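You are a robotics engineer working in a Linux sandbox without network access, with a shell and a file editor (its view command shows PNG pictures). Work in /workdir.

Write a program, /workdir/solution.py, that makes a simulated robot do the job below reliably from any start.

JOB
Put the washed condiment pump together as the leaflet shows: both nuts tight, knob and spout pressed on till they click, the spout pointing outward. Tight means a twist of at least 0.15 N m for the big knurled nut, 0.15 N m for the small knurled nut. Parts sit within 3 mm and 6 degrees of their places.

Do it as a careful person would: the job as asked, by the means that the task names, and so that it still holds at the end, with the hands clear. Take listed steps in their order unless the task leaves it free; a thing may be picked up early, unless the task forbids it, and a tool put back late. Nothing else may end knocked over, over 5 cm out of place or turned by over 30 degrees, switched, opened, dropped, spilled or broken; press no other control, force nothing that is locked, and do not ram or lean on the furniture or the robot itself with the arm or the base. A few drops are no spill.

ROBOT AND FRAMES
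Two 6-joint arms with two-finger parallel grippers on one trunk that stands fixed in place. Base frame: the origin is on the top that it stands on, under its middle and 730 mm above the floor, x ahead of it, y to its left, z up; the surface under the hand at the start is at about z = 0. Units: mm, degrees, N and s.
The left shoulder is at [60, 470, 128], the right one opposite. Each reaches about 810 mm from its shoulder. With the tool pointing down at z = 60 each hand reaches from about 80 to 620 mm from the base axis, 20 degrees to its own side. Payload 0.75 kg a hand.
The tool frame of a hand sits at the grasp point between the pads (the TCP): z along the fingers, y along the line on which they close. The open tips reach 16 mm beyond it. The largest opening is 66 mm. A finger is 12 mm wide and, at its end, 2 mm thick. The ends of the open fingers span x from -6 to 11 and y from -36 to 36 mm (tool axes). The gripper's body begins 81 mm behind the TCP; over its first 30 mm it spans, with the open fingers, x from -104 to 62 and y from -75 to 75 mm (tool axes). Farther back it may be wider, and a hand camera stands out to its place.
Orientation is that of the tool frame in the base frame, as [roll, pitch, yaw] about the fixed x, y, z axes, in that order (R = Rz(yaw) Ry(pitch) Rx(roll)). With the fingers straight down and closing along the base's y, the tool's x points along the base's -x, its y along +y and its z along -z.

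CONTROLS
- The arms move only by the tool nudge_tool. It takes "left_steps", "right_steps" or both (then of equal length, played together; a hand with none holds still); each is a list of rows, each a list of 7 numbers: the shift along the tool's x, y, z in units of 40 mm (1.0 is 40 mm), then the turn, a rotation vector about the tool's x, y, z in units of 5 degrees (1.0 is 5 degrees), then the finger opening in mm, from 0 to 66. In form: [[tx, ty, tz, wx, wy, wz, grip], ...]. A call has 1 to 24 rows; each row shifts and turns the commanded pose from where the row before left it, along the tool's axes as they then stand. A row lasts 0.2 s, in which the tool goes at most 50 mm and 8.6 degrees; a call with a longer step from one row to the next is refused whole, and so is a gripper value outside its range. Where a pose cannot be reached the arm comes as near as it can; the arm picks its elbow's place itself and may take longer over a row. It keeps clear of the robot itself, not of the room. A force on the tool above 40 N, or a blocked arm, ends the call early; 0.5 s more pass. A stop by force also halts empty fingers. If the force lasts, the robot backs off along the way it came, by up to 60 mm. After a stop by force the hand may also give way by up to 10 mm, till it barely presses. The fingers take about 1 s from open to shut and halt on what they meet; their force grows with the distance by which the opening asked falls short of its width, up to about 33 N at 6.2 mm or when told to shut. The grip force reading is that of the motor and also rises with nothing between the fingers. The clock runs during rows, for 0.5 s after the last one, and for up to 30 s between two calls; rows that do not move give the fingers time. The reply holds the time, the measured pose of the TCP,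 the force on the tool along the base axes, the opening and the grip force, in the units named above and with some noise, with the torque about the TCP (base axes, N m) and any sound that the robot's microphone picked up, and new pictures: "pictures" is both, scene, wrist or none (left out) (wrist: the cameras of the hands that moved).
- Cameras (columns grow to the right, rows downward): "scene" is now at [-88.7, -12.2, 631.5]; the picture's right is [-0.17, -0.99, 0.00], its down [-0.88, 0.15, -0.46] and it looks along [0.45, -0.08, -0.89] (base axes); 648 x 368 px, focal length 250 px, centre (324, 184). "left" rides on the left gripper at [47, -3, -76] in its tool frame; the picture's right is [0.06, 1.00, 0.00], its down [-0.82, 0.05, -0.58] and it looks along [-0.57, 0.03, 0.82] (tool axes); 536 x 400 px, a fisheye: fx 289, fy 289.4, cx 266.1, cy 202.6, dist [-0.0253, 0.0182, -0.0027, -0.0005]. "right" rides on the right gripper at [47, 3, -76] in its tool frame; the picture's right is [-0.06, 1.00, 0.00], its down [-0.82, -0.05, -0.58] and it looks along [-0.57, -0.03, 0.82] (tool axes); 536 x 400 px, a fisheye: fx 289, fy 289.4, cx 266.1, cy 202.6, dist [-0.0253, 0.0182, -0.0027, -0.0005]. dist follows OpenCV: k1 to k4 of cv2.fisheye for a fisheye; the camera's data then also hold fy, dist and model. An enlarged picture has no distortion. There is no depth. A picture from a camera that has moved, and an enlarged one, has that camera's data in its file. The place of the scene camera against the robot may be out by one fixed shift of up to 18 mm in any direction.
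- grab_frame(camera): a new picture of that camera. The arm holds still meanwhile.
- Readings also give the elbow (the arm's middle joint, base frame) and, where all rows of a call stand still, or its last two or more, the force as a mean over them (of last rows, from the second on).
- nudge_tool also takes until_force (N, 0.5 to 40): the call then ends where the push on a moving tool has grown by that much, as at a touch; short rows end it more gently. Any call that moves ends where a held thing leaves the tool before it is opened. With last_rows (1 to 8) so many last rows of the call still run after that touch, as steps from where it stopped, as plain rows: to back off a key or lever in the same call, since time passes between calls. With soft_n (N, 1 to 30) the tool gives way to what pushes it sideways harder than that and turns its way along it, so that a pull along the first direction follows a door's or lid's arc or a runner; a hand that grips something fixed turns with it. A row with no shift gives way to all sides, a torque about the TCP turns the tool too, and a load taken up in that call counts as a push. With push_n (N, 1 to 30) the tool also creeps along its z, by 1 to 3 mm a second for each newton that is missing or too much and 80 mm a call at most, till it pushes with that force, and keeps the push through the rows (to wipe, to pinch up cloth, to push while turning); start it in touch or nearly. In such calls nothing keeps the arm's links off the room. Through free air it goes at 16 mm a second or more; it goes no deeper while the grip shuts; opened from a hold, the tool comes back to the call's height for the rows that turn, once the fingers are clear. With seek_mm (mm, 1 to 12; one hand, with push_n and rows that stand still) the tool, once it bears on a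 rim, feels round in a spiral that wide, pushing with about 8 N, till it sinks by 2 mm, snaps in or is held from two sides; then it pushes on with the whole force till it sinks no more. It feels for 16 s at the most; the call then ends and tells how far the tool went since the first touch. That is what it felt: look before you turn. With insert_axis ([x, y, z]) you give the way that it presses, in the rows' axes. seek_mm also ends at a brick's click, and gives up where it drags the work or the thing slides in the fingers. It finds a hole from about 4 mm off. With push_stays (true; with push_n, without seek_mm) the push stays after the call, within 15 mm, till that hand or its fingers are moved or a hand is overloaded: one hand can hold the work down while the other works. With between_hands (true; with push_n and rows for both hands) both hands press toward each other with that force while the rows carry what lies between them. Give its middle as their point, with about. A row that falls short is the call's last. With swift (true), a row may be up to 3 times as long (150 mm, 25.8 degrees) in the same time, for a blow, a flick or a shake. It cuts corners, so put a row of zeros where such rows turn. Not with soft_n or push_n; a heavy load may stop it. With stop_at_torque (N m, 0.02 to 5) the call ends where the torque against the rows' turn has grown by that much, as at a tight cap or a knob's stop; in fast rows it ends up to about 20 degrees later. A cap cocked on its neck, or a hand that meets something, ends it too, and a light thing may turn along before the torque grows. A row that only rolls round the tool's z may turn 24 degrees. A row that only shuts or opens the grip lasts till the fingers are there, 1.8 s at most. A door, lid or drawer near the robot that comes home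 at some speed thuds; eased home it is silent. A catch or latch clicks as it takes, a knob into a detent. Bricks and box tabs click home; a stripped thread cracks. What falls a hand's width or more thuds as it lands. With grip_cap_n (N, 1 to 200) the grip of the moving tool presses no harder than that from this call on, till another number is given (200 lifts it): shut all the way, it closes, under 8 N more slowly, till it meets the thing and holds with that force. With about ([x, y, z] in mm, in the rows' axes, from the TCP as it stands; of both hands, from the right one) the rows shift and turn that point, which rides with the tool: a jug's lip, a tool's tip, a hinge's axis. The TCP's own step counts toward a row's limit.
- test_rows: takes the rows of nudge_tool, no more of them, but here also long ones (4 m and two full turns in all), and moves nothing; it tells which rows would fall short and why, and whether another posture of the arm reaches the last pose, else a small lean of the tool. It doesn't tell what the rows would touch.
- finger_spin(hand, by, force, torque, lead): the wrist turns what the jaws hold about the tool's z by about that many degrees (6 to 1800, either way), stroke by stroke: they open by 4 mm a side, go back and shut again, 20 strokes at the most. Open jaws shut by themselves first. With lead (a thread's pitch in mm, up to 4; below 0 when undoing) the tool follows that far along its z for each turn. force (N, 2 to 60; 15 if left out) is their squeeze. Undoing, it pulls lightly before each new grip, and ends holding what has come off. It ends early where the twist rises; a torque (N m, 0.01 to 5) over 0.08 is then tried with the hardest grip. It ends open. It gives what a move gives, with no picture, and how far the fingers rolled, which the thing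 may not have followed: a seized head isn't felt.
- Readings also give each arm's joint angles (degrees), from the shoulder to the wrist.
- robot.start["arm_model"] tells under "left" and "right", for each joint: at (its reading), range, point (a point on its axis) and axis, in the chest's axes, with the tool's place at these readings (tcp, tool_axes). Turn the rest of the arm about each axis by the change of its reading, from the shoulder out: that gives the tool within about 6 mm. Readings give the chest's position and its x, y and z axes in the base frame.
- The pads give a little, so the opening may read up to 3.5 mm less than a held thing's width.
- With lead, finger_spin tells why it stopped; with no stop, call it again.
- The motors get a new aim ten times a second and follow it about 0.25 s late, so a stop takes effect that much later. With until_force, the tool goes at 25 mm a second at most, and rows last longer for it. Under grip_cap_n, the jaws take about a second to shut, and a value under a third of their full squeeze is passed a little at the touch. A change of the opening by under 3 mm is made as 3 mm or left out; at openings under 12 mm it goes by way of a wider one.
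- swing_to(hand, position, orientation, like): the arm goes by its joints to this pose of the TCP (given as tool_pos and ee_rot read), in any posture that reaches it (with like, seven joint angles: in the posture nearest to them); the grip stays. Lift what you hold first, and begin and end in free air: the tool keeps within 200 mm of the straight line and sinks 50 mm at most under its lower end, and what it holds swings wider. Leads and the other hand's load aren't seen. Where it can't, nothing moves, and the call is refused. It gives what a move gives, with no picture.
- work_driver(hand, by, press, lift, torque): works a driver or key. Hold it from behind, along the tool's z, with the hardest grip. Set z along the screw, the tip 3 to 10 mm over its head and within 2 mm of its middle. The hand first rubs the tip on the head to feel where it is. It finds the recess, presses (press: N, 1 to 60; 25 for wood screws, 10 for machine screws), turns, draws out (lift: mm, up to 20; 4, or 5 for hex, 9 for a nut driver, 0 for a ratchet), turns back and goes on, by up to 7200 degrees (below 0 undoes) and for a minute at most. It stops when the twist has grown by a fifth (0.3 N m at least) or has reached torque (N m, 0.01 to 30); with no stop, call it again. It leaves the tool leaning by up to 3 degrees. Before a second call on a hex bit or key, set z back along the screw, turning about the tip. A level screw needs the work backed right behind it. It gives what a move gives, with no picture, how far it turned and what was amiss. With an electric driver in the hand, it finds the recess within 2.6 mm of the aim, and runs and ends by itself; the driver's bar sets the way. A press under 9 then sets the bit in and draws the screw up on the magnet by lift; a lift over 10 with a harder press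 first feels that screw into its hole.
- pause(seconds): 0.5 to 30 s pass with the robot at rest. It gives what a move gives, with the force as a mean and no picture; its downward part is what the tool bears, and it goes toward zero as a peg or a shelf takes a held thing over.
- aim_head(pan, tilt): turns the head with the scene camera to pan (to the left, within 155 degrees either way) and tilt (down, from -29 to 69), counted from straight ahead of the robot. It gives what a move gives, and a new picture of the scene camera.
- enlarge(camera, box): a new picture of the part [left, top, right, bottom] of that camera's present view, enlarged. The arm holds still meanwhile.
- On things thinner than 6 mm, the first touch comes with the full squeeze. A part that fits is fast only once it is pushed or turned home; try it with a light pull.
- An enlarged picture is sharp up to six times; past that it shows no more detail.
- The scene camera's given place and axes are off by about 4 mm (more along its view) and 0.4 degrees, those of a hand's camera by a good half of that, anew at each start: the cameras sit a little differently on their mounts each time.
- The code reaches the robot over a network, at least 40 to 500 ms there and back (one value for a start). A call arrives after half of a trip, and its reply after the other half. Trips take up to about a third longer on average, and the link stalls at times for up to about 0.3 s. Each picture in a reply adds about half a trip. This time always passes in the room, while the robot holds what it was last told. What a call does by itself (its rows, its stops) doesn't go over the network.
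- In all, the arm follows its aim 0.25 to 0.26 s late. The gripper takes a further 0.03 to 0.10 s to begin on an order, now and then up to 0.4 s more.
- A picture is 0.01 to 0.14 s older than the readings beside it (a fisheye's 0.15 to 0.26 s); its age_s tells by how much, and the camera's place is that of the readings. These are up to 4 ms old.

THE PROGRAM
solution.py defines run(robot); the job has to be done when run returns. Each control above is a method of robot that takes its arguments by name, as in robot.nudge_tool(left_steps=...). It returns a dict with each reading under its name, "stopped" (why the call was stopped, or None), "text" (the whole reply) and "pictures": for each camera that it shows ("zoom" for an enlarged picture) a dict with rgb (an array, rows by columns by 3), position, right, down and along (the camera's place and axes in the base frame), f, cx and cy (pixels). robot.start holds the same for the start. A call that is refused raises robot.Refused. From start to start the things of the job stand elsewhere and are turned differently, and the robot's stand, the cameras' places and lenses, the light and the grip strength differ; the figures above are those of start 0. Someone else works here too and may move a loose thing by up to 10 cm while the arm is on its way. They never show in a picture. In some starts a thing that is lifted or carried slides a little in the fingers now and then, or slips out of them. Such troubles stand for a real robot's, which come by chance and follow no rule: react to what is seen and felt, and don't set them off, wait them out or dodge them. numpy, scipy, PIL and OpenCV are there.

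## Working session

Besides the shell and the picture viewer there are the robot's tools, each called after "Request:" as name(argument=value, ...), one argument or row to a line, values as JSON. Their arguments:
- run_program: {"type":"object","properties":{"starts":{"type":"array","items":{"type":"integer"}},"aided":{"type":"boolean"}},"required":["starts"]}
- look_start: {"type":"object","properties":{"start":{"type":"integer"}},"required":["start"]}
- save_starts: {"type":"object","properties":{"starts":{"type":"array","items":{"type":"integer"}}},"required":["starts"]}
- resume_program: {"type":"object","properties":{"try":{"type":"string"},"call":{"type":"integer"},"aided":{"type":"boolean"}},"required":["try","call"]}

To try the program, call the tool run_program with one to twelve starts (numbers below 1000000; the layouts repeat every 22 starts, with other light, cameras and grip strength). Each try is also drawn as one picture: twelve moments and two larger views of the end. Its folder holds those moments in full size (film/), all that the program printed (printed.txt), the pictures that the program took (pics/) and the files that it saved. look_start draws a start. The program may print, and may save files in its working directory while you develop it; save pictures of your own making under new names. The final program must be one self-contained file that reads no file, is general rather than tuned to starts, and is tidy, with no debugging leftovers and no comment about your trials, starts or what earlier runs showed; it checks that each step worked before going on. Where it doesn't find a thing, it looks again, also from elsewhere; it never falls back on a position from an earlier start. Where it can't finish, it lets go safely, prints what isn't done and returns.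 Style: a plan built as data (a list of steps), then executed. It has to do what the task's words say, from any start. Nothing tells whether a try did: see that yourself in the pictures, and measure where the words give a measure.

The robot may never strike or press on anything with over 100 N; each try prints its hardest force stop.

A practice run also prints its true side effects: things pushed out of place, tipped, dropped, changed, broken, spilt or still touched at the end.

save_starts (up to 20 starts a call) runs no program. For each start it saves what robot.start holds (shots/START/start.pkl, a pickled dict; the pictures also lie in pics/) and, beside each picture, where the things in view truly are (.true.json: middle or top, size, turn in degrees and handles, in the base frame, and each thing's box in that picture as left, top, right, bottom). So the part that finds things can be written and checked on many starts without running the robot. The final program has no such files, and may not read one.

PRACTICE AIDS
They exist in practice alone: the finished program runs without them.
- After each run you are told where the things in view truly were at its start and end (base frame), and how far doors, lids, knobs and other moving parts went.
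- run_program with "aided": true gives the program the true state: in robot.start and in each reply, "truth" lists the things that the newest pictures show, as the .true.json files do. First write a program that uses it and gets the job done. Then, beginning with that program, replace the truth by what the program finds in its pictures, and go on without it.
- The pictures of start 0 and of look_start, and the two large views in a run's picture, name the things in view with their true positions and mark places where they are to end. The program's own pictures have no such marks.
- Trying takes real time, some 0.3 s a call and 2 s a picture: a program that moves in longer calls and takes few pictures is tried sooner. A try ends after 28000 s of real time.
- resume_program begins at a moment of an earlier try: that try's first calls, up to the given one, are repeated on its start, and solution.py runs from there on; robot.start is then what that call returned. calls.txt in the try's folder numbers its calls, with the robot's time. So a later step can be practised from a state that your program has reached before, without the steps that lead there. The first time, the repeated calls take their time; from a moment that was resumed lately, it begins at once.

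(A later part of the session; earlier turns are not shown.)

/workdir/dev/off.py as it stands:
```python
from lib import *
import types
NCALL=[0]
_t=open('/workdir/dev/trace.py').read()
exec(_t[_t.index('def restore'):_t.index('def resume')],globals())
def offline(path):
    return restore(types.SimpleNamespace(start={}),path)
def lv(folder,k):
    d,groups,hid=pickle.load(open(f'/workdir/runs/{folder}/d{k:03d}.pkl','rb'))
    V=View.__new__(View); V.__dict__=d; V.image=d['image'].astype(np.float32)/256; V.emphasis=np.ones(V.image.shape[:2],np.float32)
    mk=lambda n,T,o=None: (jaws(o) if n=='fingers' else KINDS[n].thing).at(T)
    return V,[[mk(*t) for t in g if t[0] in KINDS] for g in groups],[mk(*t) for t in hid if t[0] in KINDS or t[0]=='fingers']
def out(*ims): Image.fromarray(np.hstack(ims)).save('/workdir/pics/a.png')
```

```bash
cd /workdir; cat src/30_vision.py
```

```text
# ---------------------------------------------------------------------------
# Pictures, and fitting shapes to their edges.
# ---------------------------------------------------------------------------

Fit = namedtuple("Fit", "move share count information")


def doubled(normals):
    return np.c_[normals[:, 0] ** 2 - normals[:, 1] ** 2, 2 * normals.prod(1)].astype(np.float32)


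def lattice(reach, stride):
    """A square grid of shifts in a picture."""
    k = np.arange(-int(reach / stride + 1), int(reach / stride + 1) + 1) * stride
    return np.dstack(np.meshgrid(k, k))


class View:
    """A picture with its lens and its camera's pose. emphasis tells how much an edge counts at each pixel."""

    def __init__(self, picture, T=None):
        self.image = cv2.GaussianBlur(picture["rgb"].astype(np.float32), (0, 0), 0.8)
        self.size = vec(*self.image.shape[1::-1])
        self.focal = vec(picture["f"], picture.get("fy", picture["f"]))
        self.centre = vec(picture["cx"], picture["cy"]) - 0.5
        self.dist = picture.get("dist")
        axes = np.c_[picture["right"], picture["down"], picture["along"]]
        self.told = frame(picture["position"], Rotation.from_matrix(axes).as_matrix())
        self.T = self.told if T is None else T
        self.emphasis = np.ones(self.image.shape[:2], np.float32)
        self.fields = {}

    @property
    def eye(self):
        return self.T[:3, 3]

    def project(self, points):
        p = (np.atleast_2d(points) - self.eye) @ self.T[:3, :3]
        if self.dist is None:
            return p[:, :2] / np.maximum(p[:, 2:], 1e-3) * self.focal + self.centre
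        r = np.maximum(norm(p[:, :2], axis=1), 1e-9)
        theta = np.arctan2(r, p[:, 2])
        bent = theta * np.polyval([*self.dist[::-1], 1], np.minimum(theta, 1.3) ** 2)
        return p[:, :2] * (bent / r)[:, None] * self.focal + self.centre

    def rays(self, pixels):
        p = (np.atleast_2d(pixels) - self.centre) / self.focal
        if self.dist is not None:
            bent = theta = np.maximum(norm(p, axis=1), 1e-9)
            for _ in range(4):
                theta = bent / np.polyval([*self.dist[::-1], 1], theta ** 2)
            p = p * (np.tan(theta) / bent)[:, None]
        return unit(np.c_[p, np.ones(len(p))]) @ self.T[:3, :3].T

    def on_level(self, pixels, z):
        d = self.rays(pixels)
        return self.eye + d * ((z - self.eye[2]) / np.minimum(d[:, 2], -1e-3))[:, None]

    def scale(self, point):
        """Pixels per mm at a point."""
        return self.focal[0] / norm(point - self.eye)

    def inside(self, pixels, margin=3):
        return ((pixels >= margin) & (pixels <= self.size - 1 - margin)).all(1)

    def sample(self, pixels, image=None):
        grid = np.atleast_3d(pixels).astype(np.float32) if pixels.ndim > 2 else pixels[None].astype(np.float32)
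        values = cv2.remap(self.image if image is None else image, grid, None, cv2.INTER_LINEAR,
                           borderMode=cv2.BORDER_REPLICATE)
        return values if pixels.ndim > 2 else values[0]

    def outline(self, things, hiders=(), spacing=4.0):
        """Visible edge points of the things: in space, in the picture, and their normals there."""
        pieces = []
        for thing in things:
            points, tangents = thing.edges(self.eye, spacing / self.scale(thing.T[:3, 3]))
            seen = self.inside(self.project(points))
            for other in things:
                if other is not thing:
                    seen &= ~other.hides(points, self.eye)
            for other in hiders:
                seen &= ~other.hides(points, self.eye, 1.0)
            pieces.append((points[seen], tangents[seen]))
        points, tangents = joined(pieces)
        pixels = self.project(points)
        along = self.project(points + 0.1 * tangents) - pixels
        return points, pixels, unit(along)[:, ::-1] * (1, -1)

    def seek_edges(self, pixels, normals, reach):
        """For each point the way along its normal to the likeliest edge, and that edge's weight."""
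        k = np.arange(-reach - 1.5, reach + 1.6, 0.5)
        line = pixels[:, None] + k[None, :, None] * normals[:, None]
        aside = (normals[:, ::-1] * (1.5, -1.5))[:, None]
        strips = [self.sample(line + s * aside) for s in (-1, 0, 1)]
        profile = sum(strips) / 3
        slope = norm(profile[:, 4:] - profile[:, :-4], axis=2) / 2
        sideways = norm(strips[2] - strips[0], axis=2)[:, 3:-3] / 3
        before, here, after = slope[:, :-2], slope[:, 1:-1], slope[:, 2:]
        strength = here / (here + 8.0) * ((here > before) & (here >= after) & (here > 2 * sideways) & (here > 2))
        strength, k = strength * self.sample(line[:, 3:-3], self.emphasis), k[3:-3]
        best = np.argmax(strength * np.exp(-0.5 * (k / reach) ** 2), axis=1)
        pick = np.arange(len(pixels)), best
        curve = np.minimum(before[pick] - 2 * here[pick] + after[pick], -1e-6)
        return k[best] + 0.25 * (before[pick] - after[pick]) / curve, strength[pick]

    def field(self, blur):
        """Edge direction (doubled angle) times strength, spread by a blur."""
        if not self.fields:
            gx, gy = (cv2.Sobel(self.image, cv2.CV_32F, *d, scale=1 / 8) for d in ((1, 0), (0, 1)))
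            a, b = (gx * gx - gy * gy).sum(2), 2 * (gx * gy).sum(2)
            power = np.hypot(a, b) + 1e-6
            slope, half = np.sqrt(power), np.arctan2(b, a) / 2
            here = np.dstack(np.meshgrid(np.arange(self.size[0]), np.arange(self.size[1])))
            step = np.dstack([np.cos(half), np.sin(half)])
            crest = (slope >= self.sample(here + step, slope)) & (slope > self.sample(here - step, slope))
            weight = crest * power / (power + 36.0) * (slope > 2.5) * self.emphasis
            self.fields[0] = (np.dstack([a, b]) * (weight / power)[..., None]).astype(np.float32)
        if blur not in self.fields:
            wide = cv2.GaussianBlur(self.fields[0], (0, 0), blur) * (2.5 * blur)
            self.fields[blur] = wide / np.maximum(norm(wide, axis=2, keepdims=True), 1)
        return self.fields[blur]

    def slide(self, pixels, normals, reach, blur=1.5):
        """How well an outline lies on edges for each shift within reach: (scores, shifts)."""
        spots, shifts = np.round(pixels).astype(int), lattice(reach, max(1, int(blur)))
        low, high = spots.min(0) + shifts.min(), spots.max(0) + shifts.max() + 1
        patch = np.zeros((*(high - low)[::-1], 2), np.float32)
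        a, b = np.maximum(low, 0), np.minimum(high, self.size.astype(int))
        patch[a[1] - low[1]:b[1] - low[1], a[0] - low[0]:b[0] - low[0]] = self.field(blur)[a[1]:b[1], a[0]:b[0]]
        pitch = (1, patch.shape[1])
        found = patch.view(np.complex64).take(((spots - low) @ pitch)[:, None] + (shifts @ pitch).ravel())
        scores = (doubled(normals).view(np.complex64).conj().T @ found).real / len(spots)
        return scores.reshape(shifts.shape[:2]), shifts

    def agreement(self, things, hiders=(), blur=1.5):
        """How well the things' outline lies on edges, from about 0 to 1."""
        _, pixels, normals = self.outline(things, hiders)
        if len(pixels) < 8:
            return 0.0
        return float((self.sample(pixels, self.field(blur)) * doubled(normals)).sum(1).mean())

    def best_shift(self, things, reach, hiders=(), blur=1.5):
        """The shift in the picture that lays the things' outline best on edges, and its score."""
        _, pixels, normals = self.outline(things, hiders, 5.0)
        if len(pixels) < 8:
            return np.zeros(2), 0.0
        scores, shifts = self.slide(pixels, normals, reach, blur)
        best = np.unravel_index(np.argmax(scores), scores.shape)
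        return shifts[best].astype(float), float(scores[best])


def fit(things, view, pivot, doubt, start=None, hiders=(), reaches=(6, 4, 3, 2, 1.5, 1.5)):
    """The common motion of the things that lays their edges on those in the view.

    doubt is the covariance, before looking, of the shift and of the turn round the pivot. The things
    may also look a little too large or small, so their size tells only roughly how far off they are."""
    prior = block_diag(inverse(doubt), 1 / 0.15 ** 2)
    x = np.zeros(6) if start is None else np.array(start, float)
    result = Fit(motion(x, pivot), 0.0, 0, np.zeros((6, 6)))
    for reach in reaches:
        move = motion(x, pivot)
        points, pixels, normals = view.outline([thing.moved(move) for thing in things], hiders)
        if len(points) < 4:
            return result
        slopes = np.stack([((view.project(points + 0.01 * e) - pixels) * normals).sum(1) * 100 for e in (X, Y, Z)], 1)
        outward = points - points.mean(0)
        J = np.c_[slopes, np.radians(np.cross(points - pivot - x[:3], slopes)),
                  (slopes * outward).sum(1) / np.sqrt((outward ** 2).sum(1).mean())]
        blur = np.maximum(0.25 * norm(slopes, axis=1), 1)
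        gap, strength = view.seek_edges(pixels, normals, max(reach, 1.5 * np.median(blur)))
        step = np.zeros(7)
        trust = min(1.0, 60 / len(gap)) / (0.35 * blur) ** 2
        tolerance = np.maximum(0.25 * reach + 0.1, 0.5 * blur)
        for _ in range(6):
            weight = trust * strength / (1 + ((gap - J @ step) / tolerance) ** 2) ** 1.5
            total = J.T @ (J * weight[:, None]) + prior
            step = np.linalg.solve(total, J.T @ (weight * gap) - prior[:, :6] @ x)
        x = np.r_[x[:3] + step[:3], rotvec_of(turn(step[3:6]) @ turn(x[3:]))]
        share = np.mean((strength > 0) & (np.abs(gap - J @ step) < blur))
        information = (total - prior - np.outer(total[6], total[6]) / total[6, 6])[:6, :6]
        result = Fit(motion(x, pivot), float(share), len(gap), information)
    return result


def sight(things, view, pivot, doubt, hiders=(), rolls=(0,)):
    """Like fit, but it first searches the picture as widely as the doubt asks for."""
    points, pixels, normals = view.outline(things, hiders)
    if len(points) < 8:
        return Fit(np.eye(4), 0.0, 0, np.zeros((6, 6)))

    def drift(points, motions):
        """How points move in the picture with each of some small motions."""
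        moved = [view.project(apply(motion(0.01 * x, pivot), points)) for x in motions]
        return 100 * (np.stack(moved, 1) - view.project(points)[:, None])

    spot = points[np.argmin(norm(pixels - pixels.mean(0), axis=1))]
    J = drift(spot, np.eye(6))[0].T
    scatter = J @ doubt @ J.T + 0.01 * np.eye(2)
    likeliest = np.linalg.solve(scatter, J @ doubt)
    reach = min(3 * np.sqrt(np.linalg.eigvalsh(scatter)[-1]), 120)
    blur = 3 if reach > 25 else 1.5
    shifts = lattice(reach, int(blur)).reshape(-1, 2)
    odds = 0.002 * (shifts * np.linalg.solve(scatter, shifts.T).T).sum(1)
    trials = []
    for roll in rolls:
        spun = about(view.eye, turn(unit(spot - view.eye) * roll))
        if len(rolls) > 1:
            points, pixels, normals = view.outline([thing.moved(spun) for thing in things], hiders)
        some = slice(None, None, len(points) // 300 + 1)
        found = view.sample(pixels[some, None] + shifts @ drift(points[some], likeliest), view.field(blur))
        scores = np.einsum("isk,ik->s", found, doubled(normals[some])) / len(found) - odds
        trials.append((scores.max(), motion(shifts[scores.argmax()] @ likeliest, pivot) @ spun))
    move = max(trials, key=lambda trial: trial[0])[1]
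    start = np.r_[apply(move, pivot) - pivot, rotvec_of(move[:3, :3])]
    reaches = [r for r in (12, 9, 6, 4) if r < reach / 3] + [3, 2, 1.5, 1.5]
    return fit(things, view, pivot, doubt, start, hiders, reaches)
```

```bash
cd /workdir; cat dev/t52.py dev/det2.py; grep -n "def survey" -A60 src/75_eyes.py src/90_job.py | head -120
```

```text
from off import *
import glob
def pic(f):
    d=json.load(open(f[:-4]+'.json')); return dict(d,rgb=np.array(Image.open(f).convert('RGB')))
def views(run):
    f=sorted(glob.glob(f'/workdir/runs/{run}/pics/*_scene.png'))[1]; sc=pic(f); zs=[pic(z) for z in sorted(glob.glob(f'/workdir/runs/{run}/pics/*_zoom.png'))[:9]]
    T=pickle.load(open(f'/workdir/runs/{run}/state_1.pkl','rb'))['head']; return View(sc,T),View(mosaic_of(sc,zs),T)
if __name__=='__main__':
  for run in sys.argv[1:]:
    V,M=views(run); J=offline(run+'/state_1.pkl'); B=Bench(); B.things={n:t for n,t in J.bench.things.items() if 'leaf' in n}
    S=Search(M,B,UPRIGHTS+STAND)
    logs=np.log(np.maximum(M.image,0)+6); bare=S.area&~paint(M,B.others()); med=np.median(logs[bare],axis=0); L=logs-med
    o=[]
    for n in BOARDS:
        t=J.bench.things.get(n) or KINDS[n].thing.at(frame(vec(293,35,0),turn(Z*-90)))
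        m=paint(M,[t]); v=np.median(L[m],axis=0); o.append('%s warm %.2f cool %.2f light %.2f share %.2f'%(n[:3],v[0]-v[1],v[2]-v[1],v.mean(),S.tones['blue'][m].mean()))
    leaf=paint(M,[J.bench.things['first leaflet']]); v=np.median(L[leaf],axis=0)
    print(run,np.exp(med).round(0),*o,'| leaf %.2f %.2f %.2f'%(v[0]-v[1],v[2]-v[1],v.mean()),flush=True)
from t52 import *
import det
def one(run):
    s=int(run.split('start')[1]); V,M=views(run); B=Bench(); ts=[time.time()]
    S=Search(V,B,UPRIGHTS+STAND); S.heed_table(); S.find([KINDS[n] for n in LEAFLETS],.22); S=Search(M,B,UPRIGHTS+STAND)
    for names,sure in ((BOARDS,.35),(['body'],.35),(PARTS[1:9],.6),(PARTS[1:],.35)): S.find([KINDS[n] for n in B.lost(names)],sure); ts.append(time.time())
    det.report(run,B,M,survey_rec(s%22)[2] if s%22<20 else [],np.diff(ts))
for r in sys.argv[1:]: one(r)
src/75_eyes.py:71:    def survey(self):
src/75_eyes.py-72-        """Finds all that the scene camera shows, the large and plain things first."""
src/75_eyes.py-73-        whole, enlarged = self.overview()
src/75_eyes.py-74-        search = Search(whole, self.bench, UPRIGHTS + STAND)
src/75_eyes.py-75-        search.heed_table()
src/75_eyes.py-76-        search.find([KINDS[name] for name in LEAFLETS], 0.22)
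src/75_eyes.py-77-        search = Search(enlarged, self.bench, UPRIGHTS + STAND)
src/75_eyes.py-78-        for names, sure in ((BOARDS, 0.35), (PARTS[:1], 0.35), (PARTS[1:9], 0.6), (PARTS[1:], 0.35)):
src/75_eyes.py-79-            search.find([KINDS[name] for name in self.bench.lost(names)], sure)
src/75_eyes.py-80-        self.bench.clutter = search.clutter()
src/75_eyes.py-81-
src/75_eyes.py-82-    def search(self, view, hiders, names, sure):
src/75_eyes.py-83-        """Those of the named things that a view shows, wherever they were thought to be."""
src/75_eyes.py-84-        search = Search(view, self.bench.without(names), hiders + UPRIGHTS + STAND)
src/75_eyes.py-85-        return search.find([self.bench.kind(name) for name in names], sure)
src/75_eyes.py-86-
src/75_eyes.py-87-    def review(self, view, hiders, wanted=(), sure=0.5):
src/75_eyes.py-88-        """Looks for the wanted things, and for any loose part that does not show where it should."""
src/75_eyes.py-89-        bench, names = self.bench, list(wanted)
src/75_eyes.py-90-        for thing in bench.others(*wanted, *bench.fitted, *BOARDS, *LEAFLETS):
src/75_eyes.py-91-            before = hiders + UPRIGHTS + bench.others(thing.name, *BOARDS)
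src/75_eyes.py-92-            in_sight = len(view.outline([thing], before)[0]) / view.scale(thing.middle) > thing.radius
src/75_eyes.py-93-            if thing.name in bench.doubted or (in_sight and view.best_shift([thing], 5, before)[1] < FAINT):
src/75_eyes.py-94-                names.append(thing.name)
src/75_eyes.py-95-        for thing in self.search(view, hiders, names, sure) if names else ():
src/75_eyes.py-96-            bench.put(thing)
src/75_eyes.py-97-
src/75_eyes.py-98-    def take_bearings(self, arm):
src/75_eyes.py-99-        """Sets the arm's idea of its pose right by all that is known on the bench. Returns the picture."""
src/75_eyes.py-100-        view = arm.view()
src/75_eyes.py-101-        arm.calibrate(view, self.bench.others("spring", *self.bench.doubted), self.hiders(arm))
src/75_eyes.py-102-        return view
src/75_eyes.py-103-
src/75_eyes.py-104-    def close_look(self, arm, thing, mm):
src/75_eyes.py-105-        """A loose part as it shows within a few times mm of where it is put, and how well."""
src/75_eyes.py-106-        tilt = 0.3 if abs(thing.axis[2]) > 0.9995 else 2 * mm
src/75_eyes.py-107-        doubt = spread(mm, mm, 0.6 + 0.1 * tilt, tilt, tilt, 1.5 * mm)
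src/75_eyes.py-108-        hiders = [arm.fingers] + self.bench.others(thing.name)
src/75_eyes.py-109-        return refit(thing, arm.view(thing.beads()), thing.middle, doubt, hiders, mm > 1)
src/75_eyes.py-110-
src/75_eyes.py-111-    def see(self, arm, name, mm, whole=None):
src/75_eyes.py-112-        """Finds a loose part again. If it shows poorly or lies oddly, the whole picture is searched
src/75_eyes.py-113-        for a better match."""
src/75_eyes.py-114-        trials = [self.close_look(arm, self.bench.things[name], mm)]
src/75_eyes.py-115-        if whole and (trials[0][1] < PLAIN or oddity(trials[0][0]) > 0.02):
src/75_eyes.py-116-            trials += [self.close_look(arm, rival, mm) for rival in self.search(whole, [arm.fingers], [name], 0.3)]
src/75_eyes.py-117-        seen, score = max(trials, key=lambda trial: trial[1] - oddity(trial[0]) / 3)
src/75_eyes.py-118-        if score < FAINT + 0.08:
src/75_eyes.py-119-            self.bench.doubted.add(name)
src/75_eyes.py-120-            raise Setback(f"the {name} is not where it was")
src/75_eyes.py-121-        self.bench.put(seen)
src/75_eyes.py-122-        return seen
src/75_eyes.py-123-
src/75_eyes.py-124-    def see_load(self, arm, view=None, fresh=False):
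src/75_eyes.py-125-        """Finds how a part sits in the fingers: it may have slid up or down, or swung round the pads."""
src/75_eyes.py-126-        load, tool = arm.load, arm.tool
src/75_eyes.py-127-        doubt = along_axes(tool[:3, :3], (0.3, 1 if fresh else 0.3, 0.3), (1, 2, 1)) + spread(0, 0, 1.5, 0, 0, 0)
src/75_eyes.py-128-        pivot, view = apply(tool, PINCH), view or arm.view(load.beads())
src/75_eyes.py-129-
src/75_eyes.py-130-        def moved(slide, swing):
src/75_eyes.py-131-            thing = load.moved(shifted(about(pivot, turn(tool[:3, 1] * swing)), -slide * Z))
```

```bash
cd /workdir; cat runs/072_start2201/printed.txt; grep -n "STEP" runs/072_start2201/log.txt; awk '/STEP 10/,0' runs/072_start2201/log.txt | cut -c1-260 | head -120
```

```text
put the spout on the riser: there is no clear way for the arm
put the spout on the riser: the arm does not reach there
put the spout on the riser: there is no room to set the spout down
put the spout on the riser: the arm does not reach there
put the spout on the riser: there is no room to set the spout down
put the spout on the riser: the arm does not reach there
put the spout on the riser: there is no room to set the spout down
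put the spout on the riser: the arm does not reach there
put the spout on the riser: there is no room to set the spout down
put the spout on the riser: the arm does not reach there
Gave up: 10 tries have failed. Not done: put the spout on the riser; point the spout outward; press the spout on; put the first collar on the rod; put the second collar on the rod; put the knob on the rod; press the knob on; take the hands away
1:[0 0s] STEP 0 find the parts robot 0 s cpu 1 MB 98
42:[43 337s] STEP 1 put the inlet ball into the barrel robot 85 s cpu 44 MB 435
84:[78 383s] STEP 2 put the spring into the barrel robot 128 s cpu 48 MB 435
121:[104 451s] STEP 3 put the plunger into the barrel robot 173 s cpu 60 MB 435
157:[130 557s] STEP 4 lay the cover plate on robot 225 s cpu 76 MB 435
208:[163 616s] STEP 5 put the small nut on the riser robot 274 s cpu 80 MB 435
247:[190 685s] STEP 6 tighten the small nut robot 323 s cpu 93 MB 435
296:[234 770s] STEP 7 put the big nut on the barrel robot 399 s cpu 99 MB 435
357:[278 848s] STEP 8 tighten the big nut robot 457 s cpu 110 MB 435
410:[326 932s] STEP 9 put the outlet ball into the riser robot 535 s cpu 112 MB 435
441:[351 985s] STEP 10 put the spout on the riser robot 580 s cpu 119 MB 435
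[351 985s] STEP 10 put the spout on the riser robot 580 s cpu 119 MB 435
[351 1101s] PLAN spout relay left cost 30.6 open 45 tilt -120.0 [-22.  56.  57. -58.  87. 114.] [ -76.   39.   76.  -32.   53. -104.] [460. 120.  19.] [115. -88.  14.]
[352 1116s] go right [ -3. -15.  94.   0. 102.  -1.] miss [-1.76 -0.88  1.09 -0.08 -0.29 -0.01] lag [ 0.03 -0.45 -0.66  0.09  0.04  0.15]
[353 1118s] go left [-50.   4.  74.  -0. 103. -49.] miss [-1.12 -0.7  -1.61  0.46  0.48 -0.29] lag [ 0.07 -0.64 -0.45  0.03 -0.07 -0.04]
[354 1120s] TEXT grab_frame taken
[354 1124s]   cal 0.76 582 [-1.75  0.14  7.61 -0.1   0.64  0.55] 
[355 1127s] go left [-52.  16.  66.   1.  98.  29.] miss [ 0.91 -0.24 -2.02  0.35  0.27  0.26] lag [ 0.04 -0.82 -0.34  0.03 -0.18  0.03]
[356 1128s] TEXT grab_frame taken
[356 1129s]   cal 0.78 761 [-0.26  3.41 -1.51 -0.17 -0.2   0.18] 
[357 1131s] go left [-67.  31.  48.  16. 103.  87.] miss [-1.65 -1.85 -2.6   0.18  0.28 -0.36] lag [ 0.11 -0.97 -0.29  0.1  -0.18 -0.02]
[358 1132s] TEXT grab_frame taken
[358 1133s]   cal 0.80 434 [-0.28  0.41 -0.54 -0.27  0.01 -0.09] 
[360 1139s] go left [-34. -13. 107. -19.  85. -92.] miss [ 0.22  1.05  2.28 -0.11 -0.66  0.09] lag [ 0.11 -0.77 -0.29 -0.01 -0.13 -0.01]
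[361 1140s] TEXT grab_frame taken
[361 1141s]   cal 0.77 315 [ 1.38 -1.65  0.22  0.42  0.15  0.12] 
[361 1141s] SETBACK in move there is no clear way for the arm
[361 1141s] PRINT put the spout on the riser: there is no clear way for the arm
[362 1142s]     grip 66.0 66.0 0.1
[362 1142s] WITHDRAWN right None
[363 1142s]     grip 45 44.9 0.0
[363 1142s] WITHDRAWN left None
[363 1352s] PLAN spout relay left cost 30.9 open 45 tilt 140.0 [-27.  54.  50. -38.  86. -72.] [-72.  37.  90. -68.  43. 116.] [460. 120.  19.] [115. -88.  14.]
[364 1393s] go left [-24.  55.  40. -37.  96. -75.] miss [ 0.39 -0.98 -1.18  0.38  0.12 -0.18] lag [ 0.17 -1.07  0.11 -0.11 -0.39  0.2 ]
[365 1394s] TEXT grab_frame taken
[365 1395s]   cal 0.63 405 [ 2.08  1.09  0.86 -0.09 -0.28  0.31] 
[366 1397s]   close_look spout 0.78 [-0.85  0.33 -0.29  0.18  1.75 -0.09] d118_close_look_spout.jpg
[367 1398s]     glide miss [-0.15  1.63 -4.26  0.12  0.37  0.32] F [ 1.6 -1.5 -0.5]
[368 1399s] TEXT grab_frame taken
[368 1399s]   cal 0.78 491 [-0.22 -0.09 -0.2   0.23 -0.05  0.  ] 
[369 1401s]   close_look spout 0.78 [-0.04 -0.1   0.05 -0.06 -0.02  0.09] d119_close_look_spout.jpg
[370 1402s]     glide miss [ 0.01  0.33 -2.02  0.11 -0.05 -0.2 ] F [ 9.2 -4.9  0.1]
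[371 1403s]     inch miss [-0.28  0.22  0.2 ] [-0.39  0.61 -0.14] F [-5.9  3.1 -0.3]
[372 1404s]     grip 0 27.5 33.0
[373 1406s]     glide miss [-0.57  0.26 -7.49  0.27  0.41  0.03] F [12.9 -5.5 -1.9]
[374 1407s]   see_load spout 0.79 [-0.32  0.85 -0.02 -0.98  0.29  0.11] d120_see_load_spout.jpg
[375 1410s] TEXT test_rows every row is in reach
[376 1412s] TEXT test_rows every row is in reach
[377 1413s] TEXT test_rows every row is in reach
[380 1424s] go left [-72.  34.  91. -65.  44. 112.] miss [ 0.55  1.58  2.41 -0.23 -0.38 -0.05] lag [ 0.09 -1.22 -0.4  -0.22 -0.07 -0.12]
[381 1425s] TEXT grab_frame taken
[381 1426s]   cal 0.85 128 [ 1.13  0.86  0.48  0.49 -0.06  0.29] 
[382 1429s]   see_load spout 0.84 [ 0.15 -0.   -0.07 -0.08  0.18  0.07] d121_see_load_spout.jpg
[383 1429s] TEXT test_rows every row is in reach
[384 1431s]     glide miss [ 1.08  0.76  1.77  0.09 -0.05  0.3 ] F [-0.4  0.1 -1.2]
[385 1431s] TEXT test_rows every row is in reach
[386 1433s]     glide miss [ 1.02 -0.41  1.47 -0.09 -0.1   0.3 ] F [-1.2  0.8 -0.8]
[387 1434s]     grip 45 44.5 0.0
[388 1434s] TEXT test_rows every row is in reach
[389 1434s] TEXT test_rows every row is in reach
[390 1469s] PLAN spout direct right cost 9.2 open 45 tilt 50.0 [101.  11. 132. -68.  40. -70.] [  41.   26.   84.   25.  115. -148.] [ 121. -120.   11.] [ 251. -193.  118.]
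[392 1481s] go left [  2. -17.  96.   0. 100.   2.] miss [-2.21 -1.96  2.73 -0.14 -0.41 -0.01] lag [ 0.16 -0.96 -0.4  -0.09 -0.15 -0.01]
[395 1489s] go right [108.   2. 132. -57.  48. -78.] miss [-1.09  0.47  0.15  0.06  0.2  -0.24] lag [-0.02 -0.49 -0.57 -0.04 -0.02  0.12]
[396 1491s] TEXT grab_frame taken
[396 1491s]   cal 0.80 336 [ 0.21 -0.12  0.97 -0.11 -0.05  0.04] 
[397 1492s]   close_look spout 0.77 [ 0.29 -0.13 -0.1   0.46 -1.25 -1.  ] d122_close_look_spout.jpg
[398 1493s] TEXT test_rows every row is in reach
[399 1494s]     glide miss [-0.57  0.89 -1.04 -0.17  0.23  0.01] F [-0.2  2.1 -2.5]
[400 1495s] TEXT grab_frame taken
[400 1495s]   cal 0.82 283 [-0.39 -0.06  0.79 -0.09  0.02  0.01] 
[401 1497s]   close_look spout 0.66 [ 0.12  0.27  0.12  0.77 -0.32  1.07] d123_close_look_spout.jpg
[402 1497s] TEXT test_rows every row is in reach
[403 1498s]     glide miss [ 0.78  0.64 -1.    0.11  0.14 -0.2 ] F [-2.1  1.9 -1.9]
[404 1498s] TEXT test_rows every row is in reach
[405 1499s]     inch miss [ 0.05 -0.36 -1.12] [ 0.18 -0.27 -0.4 ] F [ 1.  -2.7 -0.1]
[406 1500s]     grip 0 27.2 32.8
[407 1501s] TEXT test_rows every row is in reach
[408 1503s]     glide miss [-0.83  0.39  0.59  0.19  0.16 -0.02] F [ 1.3 -1.4 -0.5]
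[409 1505s]   see_load spout 0.69 [-0.01 -0.43 -0.04 -0.48  0.49  0.05] d124_see_load_spout.jpg
[410 1533s] TEXT test_rows every row is in reach
[411 1534s] TEXT test_rows every row is in reach
[412 1535s] TEXT test_rows every row is in reach
[413 1535s] TEXT test_rows every row is in reach
[415 1542s] go right [  43.   21.   87.   25.  116. -146.] miss [-0.21 -1.11 -0.9  -0.4  -0.2   0.17] lag [ 0.02 -0.71 -0.48  0.06  0.11 -0.15]
[416 1543s] TEXT grab_frame taken
[416 1545s]   cal 0.89 268 [-0.44 -0.   -0.18 -0.14 -0.02  0.06] 
[417 1547s]   pump 0.88  315 [ 0.2   0.07  0.23  0.46 -0.16 -0.27] d125_pump.jpg
[417 1547s]   see_load spout 0.74 [ 0.26 -0.08 -0.48 -0.07 -1.91  0.  ] d126_see_load_spout.jpg
[417 1547s] OFFSET [-18.95  -5.01  19.3 ] lean 2.5
[417 1547s] SETBACK in glide the arm does not reach there
[417 1547s] PRINT put the spout on the riser: the arm does not reach there
[418 1548s] WITHDRAWN right spout
[418 1559s] SETBACK in set_aside there is no room to set the spout down
[418 1559s] PRINT put the spout on the riser: there is no room to set the spout down
[419 1568s] WITHDRAWN right spout
[420 1569s]     grip 45.0 44.5 0.0
[420 1569s] WITHDRAWN left None
[421 1583s] go right [  42.   22.   86.   27.  117. -146.] miss [-0.12  0.39 -0.98  0.05 -0.15 -0.01] lag [-0.01 -0.72 -0.53  0.08  0.21 -0.14]
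[422 1585s] TEXT grab_frame taken
[422 1586s]   cal 0.90 270 [ 0.03 -0.02 -0.03 -0.    0.01  0.01] 
[423 1588s]   pump 0.87  311 [ 0.02 -0.01  0.04  0.01  0.03 -0.06] d127_pump.jpg
[423 1589s]   see_load spout 0.81 [-0.19 -0.01  0.12 -0.05  1.02  0.  ] d128_see_load_spout.jpg
[423 1589s] OFFSET [-19.27  -3.56  19.48] lean 0.5
[423 1589s] SETBACK in glide the arm does not reach there
[423 1589s] PRINT put the spout on the riser: the arm does not reach there
[424 1590s] WITHDRAWN right spout
[424 1617s] SETBACK in set_aside there is no room to set the spout down
[424 1617s] PRINT put the spout on the riser: there is no room to set the spout down
[425 1628s] WITHDRAWN right spout
[426 1629s]     grip 45.0 44.5 0.2
[426 1629s] WITHDRAWN left None
[427 1651s] go right [  42.   21.   87.   26.  116. -146.] miss [ 0.57 -0.47 -1.59 -0.12  0.01 -0.08] lag [ 0.03 -0.77 -0.58  0.13  0.28 -0.11]
[428 1653s] TEXT grab_frame taken
[428 1654s]   cal 0.88 274 [-0.17  0.12  0.1  -0.04 -0.02  0.03] 
[429 1656s]   pump 0.90  315 [ 0.25 -0.08 -0.11  0.04  0.07 -0.06] d129_pump.jpg
[429 1656s]   see_load spout 0.79 [-0.01  0.07 -0.06  0.24 -0.24  0.01] d130_see_load_spout.jpg
[429 1656s] OFFSET [-18.73  -4.23  18.93] lean 0.7
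[429 1656s] SETBACK in glide the arm does not reach there
[429 1656s] PRINT put the spout on the riser: the arm does not reach there
[430 1657s] WITHDRAWN right spout
[430 1669s] SETBACK in set_aside there is no room to set the spout down
[430 1669s] PRINT put the spout on the riser: there is no room to set the spout down
[431 1680s] WITHDRAWN right spout
[432 1682s]     grip 45.0 44.5 0.1
[432 1682s] WITHDRAWN left None
[433 1701s] go right [  42.   21.   86.   26.  117. -146.] miss [ 0.61  0.28 -0.25  0.01 -0.05  0.36] lag [-0.   -0.85 -0.46  0.21  0.22 -0.02]
[434 1703s] TEXT grab_frame taken
[434 1703s]   cal 0.85 275 [ 0.27 -0.03 -0.14 -0.01  0.01 -0.02] 
[435 1705s]   pump 0.88  312 [-0.2  -0.05  0.12 -0.03  0.07  0.01] d131_pump.jpg
[435 1706s]   see_load spout 0.81 [-0.    0.65 -0.15  1.35 -0.64  0.11] d132_see_load_spout.jpg
[435 1706s] OFFSET [-18.28  -2.87  19.7 ] lean 1.9
```

```bash
cd /workdir; cat src/50_arm.py
```

```text
# ---------------------------------------------------------------------------
# An arm: where its tool truly is, and how to get it where it should be.
# ---------------------------------------------------------------------------

FRICTION = vec(0.14, 0.72, 0.45, 0.17, 0.22, 0.1)
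JERK = vec(0.6, 0.15, 0.55, 0.2, 0.25, 0.1)
STIFFNESS = vec(4500, 4500, 4500, 2000, 2000, 2000)  # N mm a degree
TIP = 16.5
PAD, EDGE = vec(2, 0, 0), vec(8.5, 0, 0)
WIDEST = 66.0
HAND = [block((-18, 18), (-75, 75), (-100, -76)), block((-110, -60), (-28, 28), (-135, -98)),
        block((38, 62), (-14, 14), (-94, -68)), block((-62, 45), (-22, 22), (-130, -84)),
        block((-35, 35), (-32, 32), (-210, -130))]

KNUCKLES = np.array([(0, 0, 0, 35), (0, 0, -88, 30), (0, 55, -88, 35), (0, -55, -88, 35), (-85, 0, -115, 28),
                     (50, 0, -80, 10), (0, 0, -160, 48)], float)


def finger(side, opening):
    sections = ((TIP, (-4, 8.5), (0, 2.5)), (-35, (-20, 22), (2, 24)), (-52, (-25, 27), (4, 27)),
                (-78, (-20, 20), (7, 27)))
    return Hull([(x, side * (opening / 2 + u), z) for z, xs, us in sections for x in xs for u in us])


@functools.lru_cache(maxsize=None)
def jaws(opening):
    return Thing("fingers", [finger(1, opening), finger(-1, opening)])


def row(step, grip):
    """A row for this step of the tool, rounded as the robot rounds it, and the step that it then is."""
    shift, twist = np.round(step[:3, 3], 1), np.round(rotvec_of(step[:3, :3]), 2)
    return [*(shift / 40).tolist(), *(twist / 5).tolist(), grip], frame(shift, turn(twist))


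class Link:
    """The robot's controls, its latest readings, and how many snaps it has heard."""

    def __init__(self, robot):
        self.robot, self.now, self.snaps = robot, robot.start, 0

    def __call__(self, control, **arguments):
        try:
            reply = getattr(self.robot, control)(**arguments)
        except self.robot.Refused as refusal:
            raise Setback(f"the robot refused a move ({refusal})") from refusal
        self.now = {**self.now, **reply}
        self.snaps += "snap" in reply["text"]
        return reply


class Arm:
    """errors holds the offsets of the joints, of the arm's base and of the camera's mount, as the
    camera has shown them so far. lag is how far the joints' aims lie from where they come to rest.
    adrift: a move was cut short, so that the aim is known only roughly till the next swing."""

    def __init__(self, link, side):
        self.link, self.side = link, side
        start = link.robot.start
        self.chain = Chain(start["arm_model"][side], start["chest position"])
        self.aim, self.adrift = self.read_pose, True
        self.lag = vec(0, -0.5, -0.5, 0, 0.1, 0)
        self.grip = min(WIDEST, self.width)
        self.lens = View(start["pictures"][side])
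        self.mount = inverse(self.read_pose) @ self.lens.told
        self.errors = np.zeros(18)
        self.doubt = spread(1.5, 1.5, 1.5, 3, 3, 3, 5, 5, 5, 0.3, 0.3, 0.3, 2.5, 2.5, 2.5, 0.3, 0.3, 0.3)
        self.held = None

    def reading(self, name):
        return np.array(self.link.now[f"{self.side}_{name}"], float)

    @property
    def width(self):
        return float(self.reading("width"))

    @property
    def read_pose(self):
        return frame(self.reading("tool_pos"), Rotation.from_euler("xyz", self.reading("ee_rot"), True).as_matrix())

    @property
    def q(self):
        """The joint angles, made finer by the tool's reading."""
        q = self.reading("joint angles")[JOINTS] * self.chain.signs
        weight = vec(1, 1, 1, 1.4, 1.4, 1.4) * 0.7
        J = self.chain.jacobian(q) * weight[:, None]
        return q + np.linalg.solve(J.T @ J + np.eye(6), J.T @ (difference(self.read_pose, self.chain.pose(q)) * weight))

    def pose_at(self, q, errors=None):
        errors = self.errors if errors is None else errors
        return motion(errors[6:12], self.chain.shoulder) @ self.chain.pose(q + errors[:6])

    def camera_at(self, q, errors=None):
        errors = self.errors if errors is None else errors
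        return self.pose_at(q, errors) @ self.mount @ motion(errors[12:], 0 * Z)

    @property
    def tool(self):
        return self.pose_at(self.q)

    @property
    def fingers(self):
        return jaws(round(self.width)).at(self.tool)

    @property
    def load(self):
        """The held thing, in the base frame."""
        return self.held.moved(self.tool)

    def own_room(self, T):
        """About how far the hand is, in these poses, from where the robot holds it off its own body."""
        balls = KNUCKLES[:, :3] @ np.swapaxes(T[..., :3, :3], -1, -2) + T[..., None, :3, 3]
        rooms = []
        for foot, way, radius in ((self.chain.shoulder * (1, 1, 0), 53 * Z, 109), (0 * Z, 44 * Z, 53),
                                  (22 * X, vec(-189, 0, 560), 27)):
            along = np.clip((balls - foot) @ way / (way @ way), 0, 1)
            rooms.append((norm(balls - foot - along[..., None] * way, axis=-1) - KNUCKLES[:, 3] - radius).min(-1))
        return np.min(rooms, axis=0)

    def postures(self, T):
        """The joint angles that bring the tool to poses; NaN where the arm is not at ease."""
        q = self.chain.postures(inverse(motion(self.errors[6:12], self.chain.shoulder)) @ T) - self.errors[:6]
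        q[..., 5] = wrap(q[..., 5])
        easy = (self.chain.room(q) > 3) & (q[..., 2] > 30) & (np.abs(q[..., 3]) < 135) & (q[..., 4] > 12)
        return np.where((easy & (self.own_room(T) > -12))[..., None], q, np.nan)

    def line(self, q, T, mm=10.0):
        """Joint angles along the straight way from posture q to a pose, or None."""
        begin = self.pose_at(q)
        way = difference(T, begin)
        count = int(max(norm(way[:3]) / mm, norm(way[3:]) / 5)) + 1
        path = self.postures(np.array([between(begin, T, (k + 1) / count) for k in range(count)]))
        return list(path) if (np.abs(np.diff([q, *path], axis=0)) < 25).all() else None

    def sweep(self, a, b, mm=30.0):
        """Joint angles along the way from one posture to another."""
        poses = [self.chain.pose(q) for q in np.linspace(a, b, 9)]
        steps = np.array([difference(*pair) for pair in zip(poses, poses[1:])])
        count = int(8 * max(norm(steps[:, :3], axis=1).max() / mm, norm(steps[:, 3:], axis=1).max() / 6)) + 1
        return list(np.linspace(a, b, count + 1)[1:])

    def send(self, rows, **options):
        """Plays rows. Tells whether they ended at a stop that the options ask for."""
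        for first in range(0, len(rows), 24):
            width = self.width
            reply = self.link("nudge_tool", **{f"{self.side}_steps": rows[first:first + 24]}, **options)
            if reply["stopped"]:
                self.aim, self.adrift = self.chain.pose(self.q + self.lag), True
                if not options:
                    raise Setback(f"the {self.side} arm was {reply['stopped']}")
                return True
            if self.held is not None and self.width < width - 5:
                raise Setback(f"the {self.held.name} has slipped")
        return False

    def play(self, aims):
        """Sends the tool's aim through the poses."""
        rows = []
        for aim in aims:
            way = difference(aim, self.aim)
            for left in range(int(max(norm(way[:3]) / 48, norm(way[3:]) / 8.3)) + 1, 0, -1):
                numbers, step = row(inverse(self.aim) @ between(self.aim, aim, 1 / left), self.grip)
                self.aim = self.aim @ step
                rows.append(numbers)
        self.send(rows)

    def may_follow(self, path):
        """Whether the robot would let the hand go along a path. Near its body, the robot is asked."""
        stages = np.unique(np.linspace(0, len(path) - 1, 24).round().astype(int))
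        poses = [self.aim] + [self.chain.pose(path[k] + self.lag) for k in stages]
        if self.own_room(np.array(poses)).min() > 45:
            return True
        rows = [row(inverse(a) @ b, self.grip)[0] for a, b in zip(poses, poses[1:])]
        return "fall short" not in self.link("test_rows", **{f"{self.side}_steps": rows})["text"]

    def follow(self, path, learn=0.4):
        """Drives the joints along a path, each aimed ahead by its friction, then takes the strain off."""
        if not self.may_follow(path):
            raise Setback("the hand would come too near the robot's body")
        begin = self.q
        ahead = FRICTION * np.clip(np.diff([begin, *path], axis=0) / 0.03, -1, 1)
        aims = [begin + ahead[0], *(path + ahead), path[-1] + ahead[-1], path[-1]]
        self.play([self.chain.pose(q + self.lag) for q in aims])
        if norm(difference(self.tool, self.pose_at(path[-1]))[:3]) > 14:
            self.rest()
            raise Setback(f"the {self.side} arm is held up")
        if not self.adrift:
            moved = np.ptp([begin, *path], axis=0) > 0.02
            self.lag = self.lag + learn * np.where(moved, 1, 0.5) * np.clip(path[-1] - self.q, -1, 1)

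    def swing(self, T, **posture):
        angles = Rotation.from_matrix(T[:3, :3]).as_euler("xyz", True)
        self.link("swing_to", hand=self.side, position=T[:3, 3].tolist(), orientation=angles.tolist(), **posture)
        self.aim, self.adrift = T, False

    def anchor(self):
        """Makes the aim known again by a swing on the spot, where the robot allows one."""
        if self.adrift:
            with contextlib.suppress(Setback):
                self.swing(self.chain.pose(self.q + self.lag), like=self.reading("joint angles").tolist())

    def rest(self):
        self.play([self.chain.pose(self.q + self.lag)])

    def bear_down(self, q, newtons):
        """Aims the joints so that, at rest on something in posture q, the hand pushes straight down."""
        torques = -newtons * np.degrees(self.chain.jacobian(q)[2])
        self.play([self.chain.pose(q + self.lag + torques / STIFFNESS)] * 2)

    def glide(self, T, mm=10.0, learn=0.4):
        path = self.line(self.q, T, mm)
        if path is None:
            raise Setback("the arm does not reach there")
        self.follow(path, learn)

    def back_off(self, mm):
        """Draws the hand back along its fingers, by so much or as far as it easily goes."""
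        for share in (1, 0.7, 0.4):
            path = self.line(self.q, self.tool @ frame(-share * mm * Z))
            if path is not None and self.may_follow(path):
                return self.follow(path)
        self.glide(shifted(self.tool, 0.5 * mm * Z))

    def trace(self, poses, rows):
        """Goes through poses that lie close together, in so many rows from each to the next."""
        stages = [self.q, *self.postures(np.array(poses))]
        if np.isnan(stages).any():
            raise Setback("the arm does not reach there")
        path = [q for a, b in zip(stages, stages[1:]) for q in np.linspace(a, b, rows + 1)[1:]]
        self.follow(path, learn=0)

    def inch(self, T, point, swivel):
        """A small move by as few joints as will do, since each sticks and slips. What counts is a
        point in the tool's frame; swivel is the mm that a degree's turn about the vertical is worth."""
        q, tool = self.q, self.tool
        weight = vec(1, 1, 0.6, 0.3, 0.3, swivel)
        wanted = np.r_[apply(T, point) - apply(tool, point), difference(T, tool)[3:]] * weight
        J = self.chain.jacobian(q + self.errors[:6])
        J[:3] += np.radians(np.cross(J[3:].T, tool[:3, :3] @ point)).T
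        J *= weight[:, None]
        options = []
        for used in itertools.product((0, 1), repeat=6):
            step = np.linalg.solve((J * used).T @ (J * used) + 0.005 * np.eye(6), (J * used).T @ wanted)
            options.append((norm(wanted - J @ step) ** 2 + norm(JERK * used) ** 2, step))
        step = min(options, key=lambda option: option[0])[1]
        self.follow(list(np.linspace(q, q + step, int(norm(wanted[:3]) / 1.5) + 2)[1:]))

    def settle(self, T, point=PAD, mm=0.6, swivel=0.1, tries=4):
        for _ in range(tries):
            miss = np.r_[apply(T, point) - apply(self.tool, point), difference(T, self.tool)[5]]
            if norm(miss * (1, 1, 0.3, swivel)) < mm:
                break
            self.inch(T, point, swivel)

        self.grip = float(np.clip(opening, 0, WIDEST))
        self.play([self.aim])

    def roll(self, degrees, step=23.0, **options):
        """Turns the hand about its own axis alone. Tells whether it was stopped."""
        count = int(abs(degrees) / step) + 1
        twist = round(degrees / count, 2)
        self.aim = self.aim @ frame(R=turn(Z * twist * count))
        return self.send([[0, 0, 0, 0, 0, twist / 5, self.grip]] * count, **options)

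    def view(self, around=None):
        """A picture from the hand's camera: whole, or enlarged round some points."""
        camera = self.camera_at(self.q)
        if around is None:
            return View(self.link("grab_frame", camera=self.side)["pictures"][self.side], camera)
        self.lens.T, size = camera, self.lens.size
        pixels = np.clip(self.lens.project(around), 0, size)
        half = np.clip(np.ptp(pixels, axis=0).max() / 2 + 15, 80, 150)
        middle = np.clip((pixels.min(0) + pixels.max(0)) / 2, half, size - half)
        box = [int(edge) for edge in (*(middle - half), *(middle + half))]
        return View(self.link("enlarge", camera=self.side, box=box)["pictures"]["zoom"], camera)

    def calibrate(self, view, things, hiders, rolls=(0,)):
        """Corrects the arm's errors, and the view's pose, by things whose places are known. Tells
        whether they show well enough for that."""
        q = self.q
        camera = self.camera_at(q)
        H = np.transpose([difference(self.camera_at(q, self.errors + 0.01 * e), camera) * 100 for e in np.eye(18)])
        lever = np.eye(6)
        lever[:3, 3:] = np.radians(np.cross(np.eye(3), view.eye - view.on_level(view.centre, 0)[0])).T
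        doubt = H @ self.doubt @ H.T + spread(0.3, 0.3, 0.3, 0.08, 0.08, 0.08) \
            + lever @ spread(0.5, 0.5, 0.4, 0.15, 0.15, 0.2) @ lever.T
        found = sight(things, view, view.eye, doubt, hiders, rolls)
        if found.share < 0.55 or found.count < 60:
            return False
        shown = difference(inverse(found.move) @ camera, camera)
        gain = self.doubt @ H.T
        self.errors = self.errors + gain @ np.linalg.solve(doubt, shown)
        learnt = found.information @ np.linalg.solve(np.eye(6) + doubt @ found.information, gain.T)
        self.doubt = self.doubt - gain @ learnt
        view.T = self.camera_at(q) @ inverse(camera) @ view.T
        return True
```

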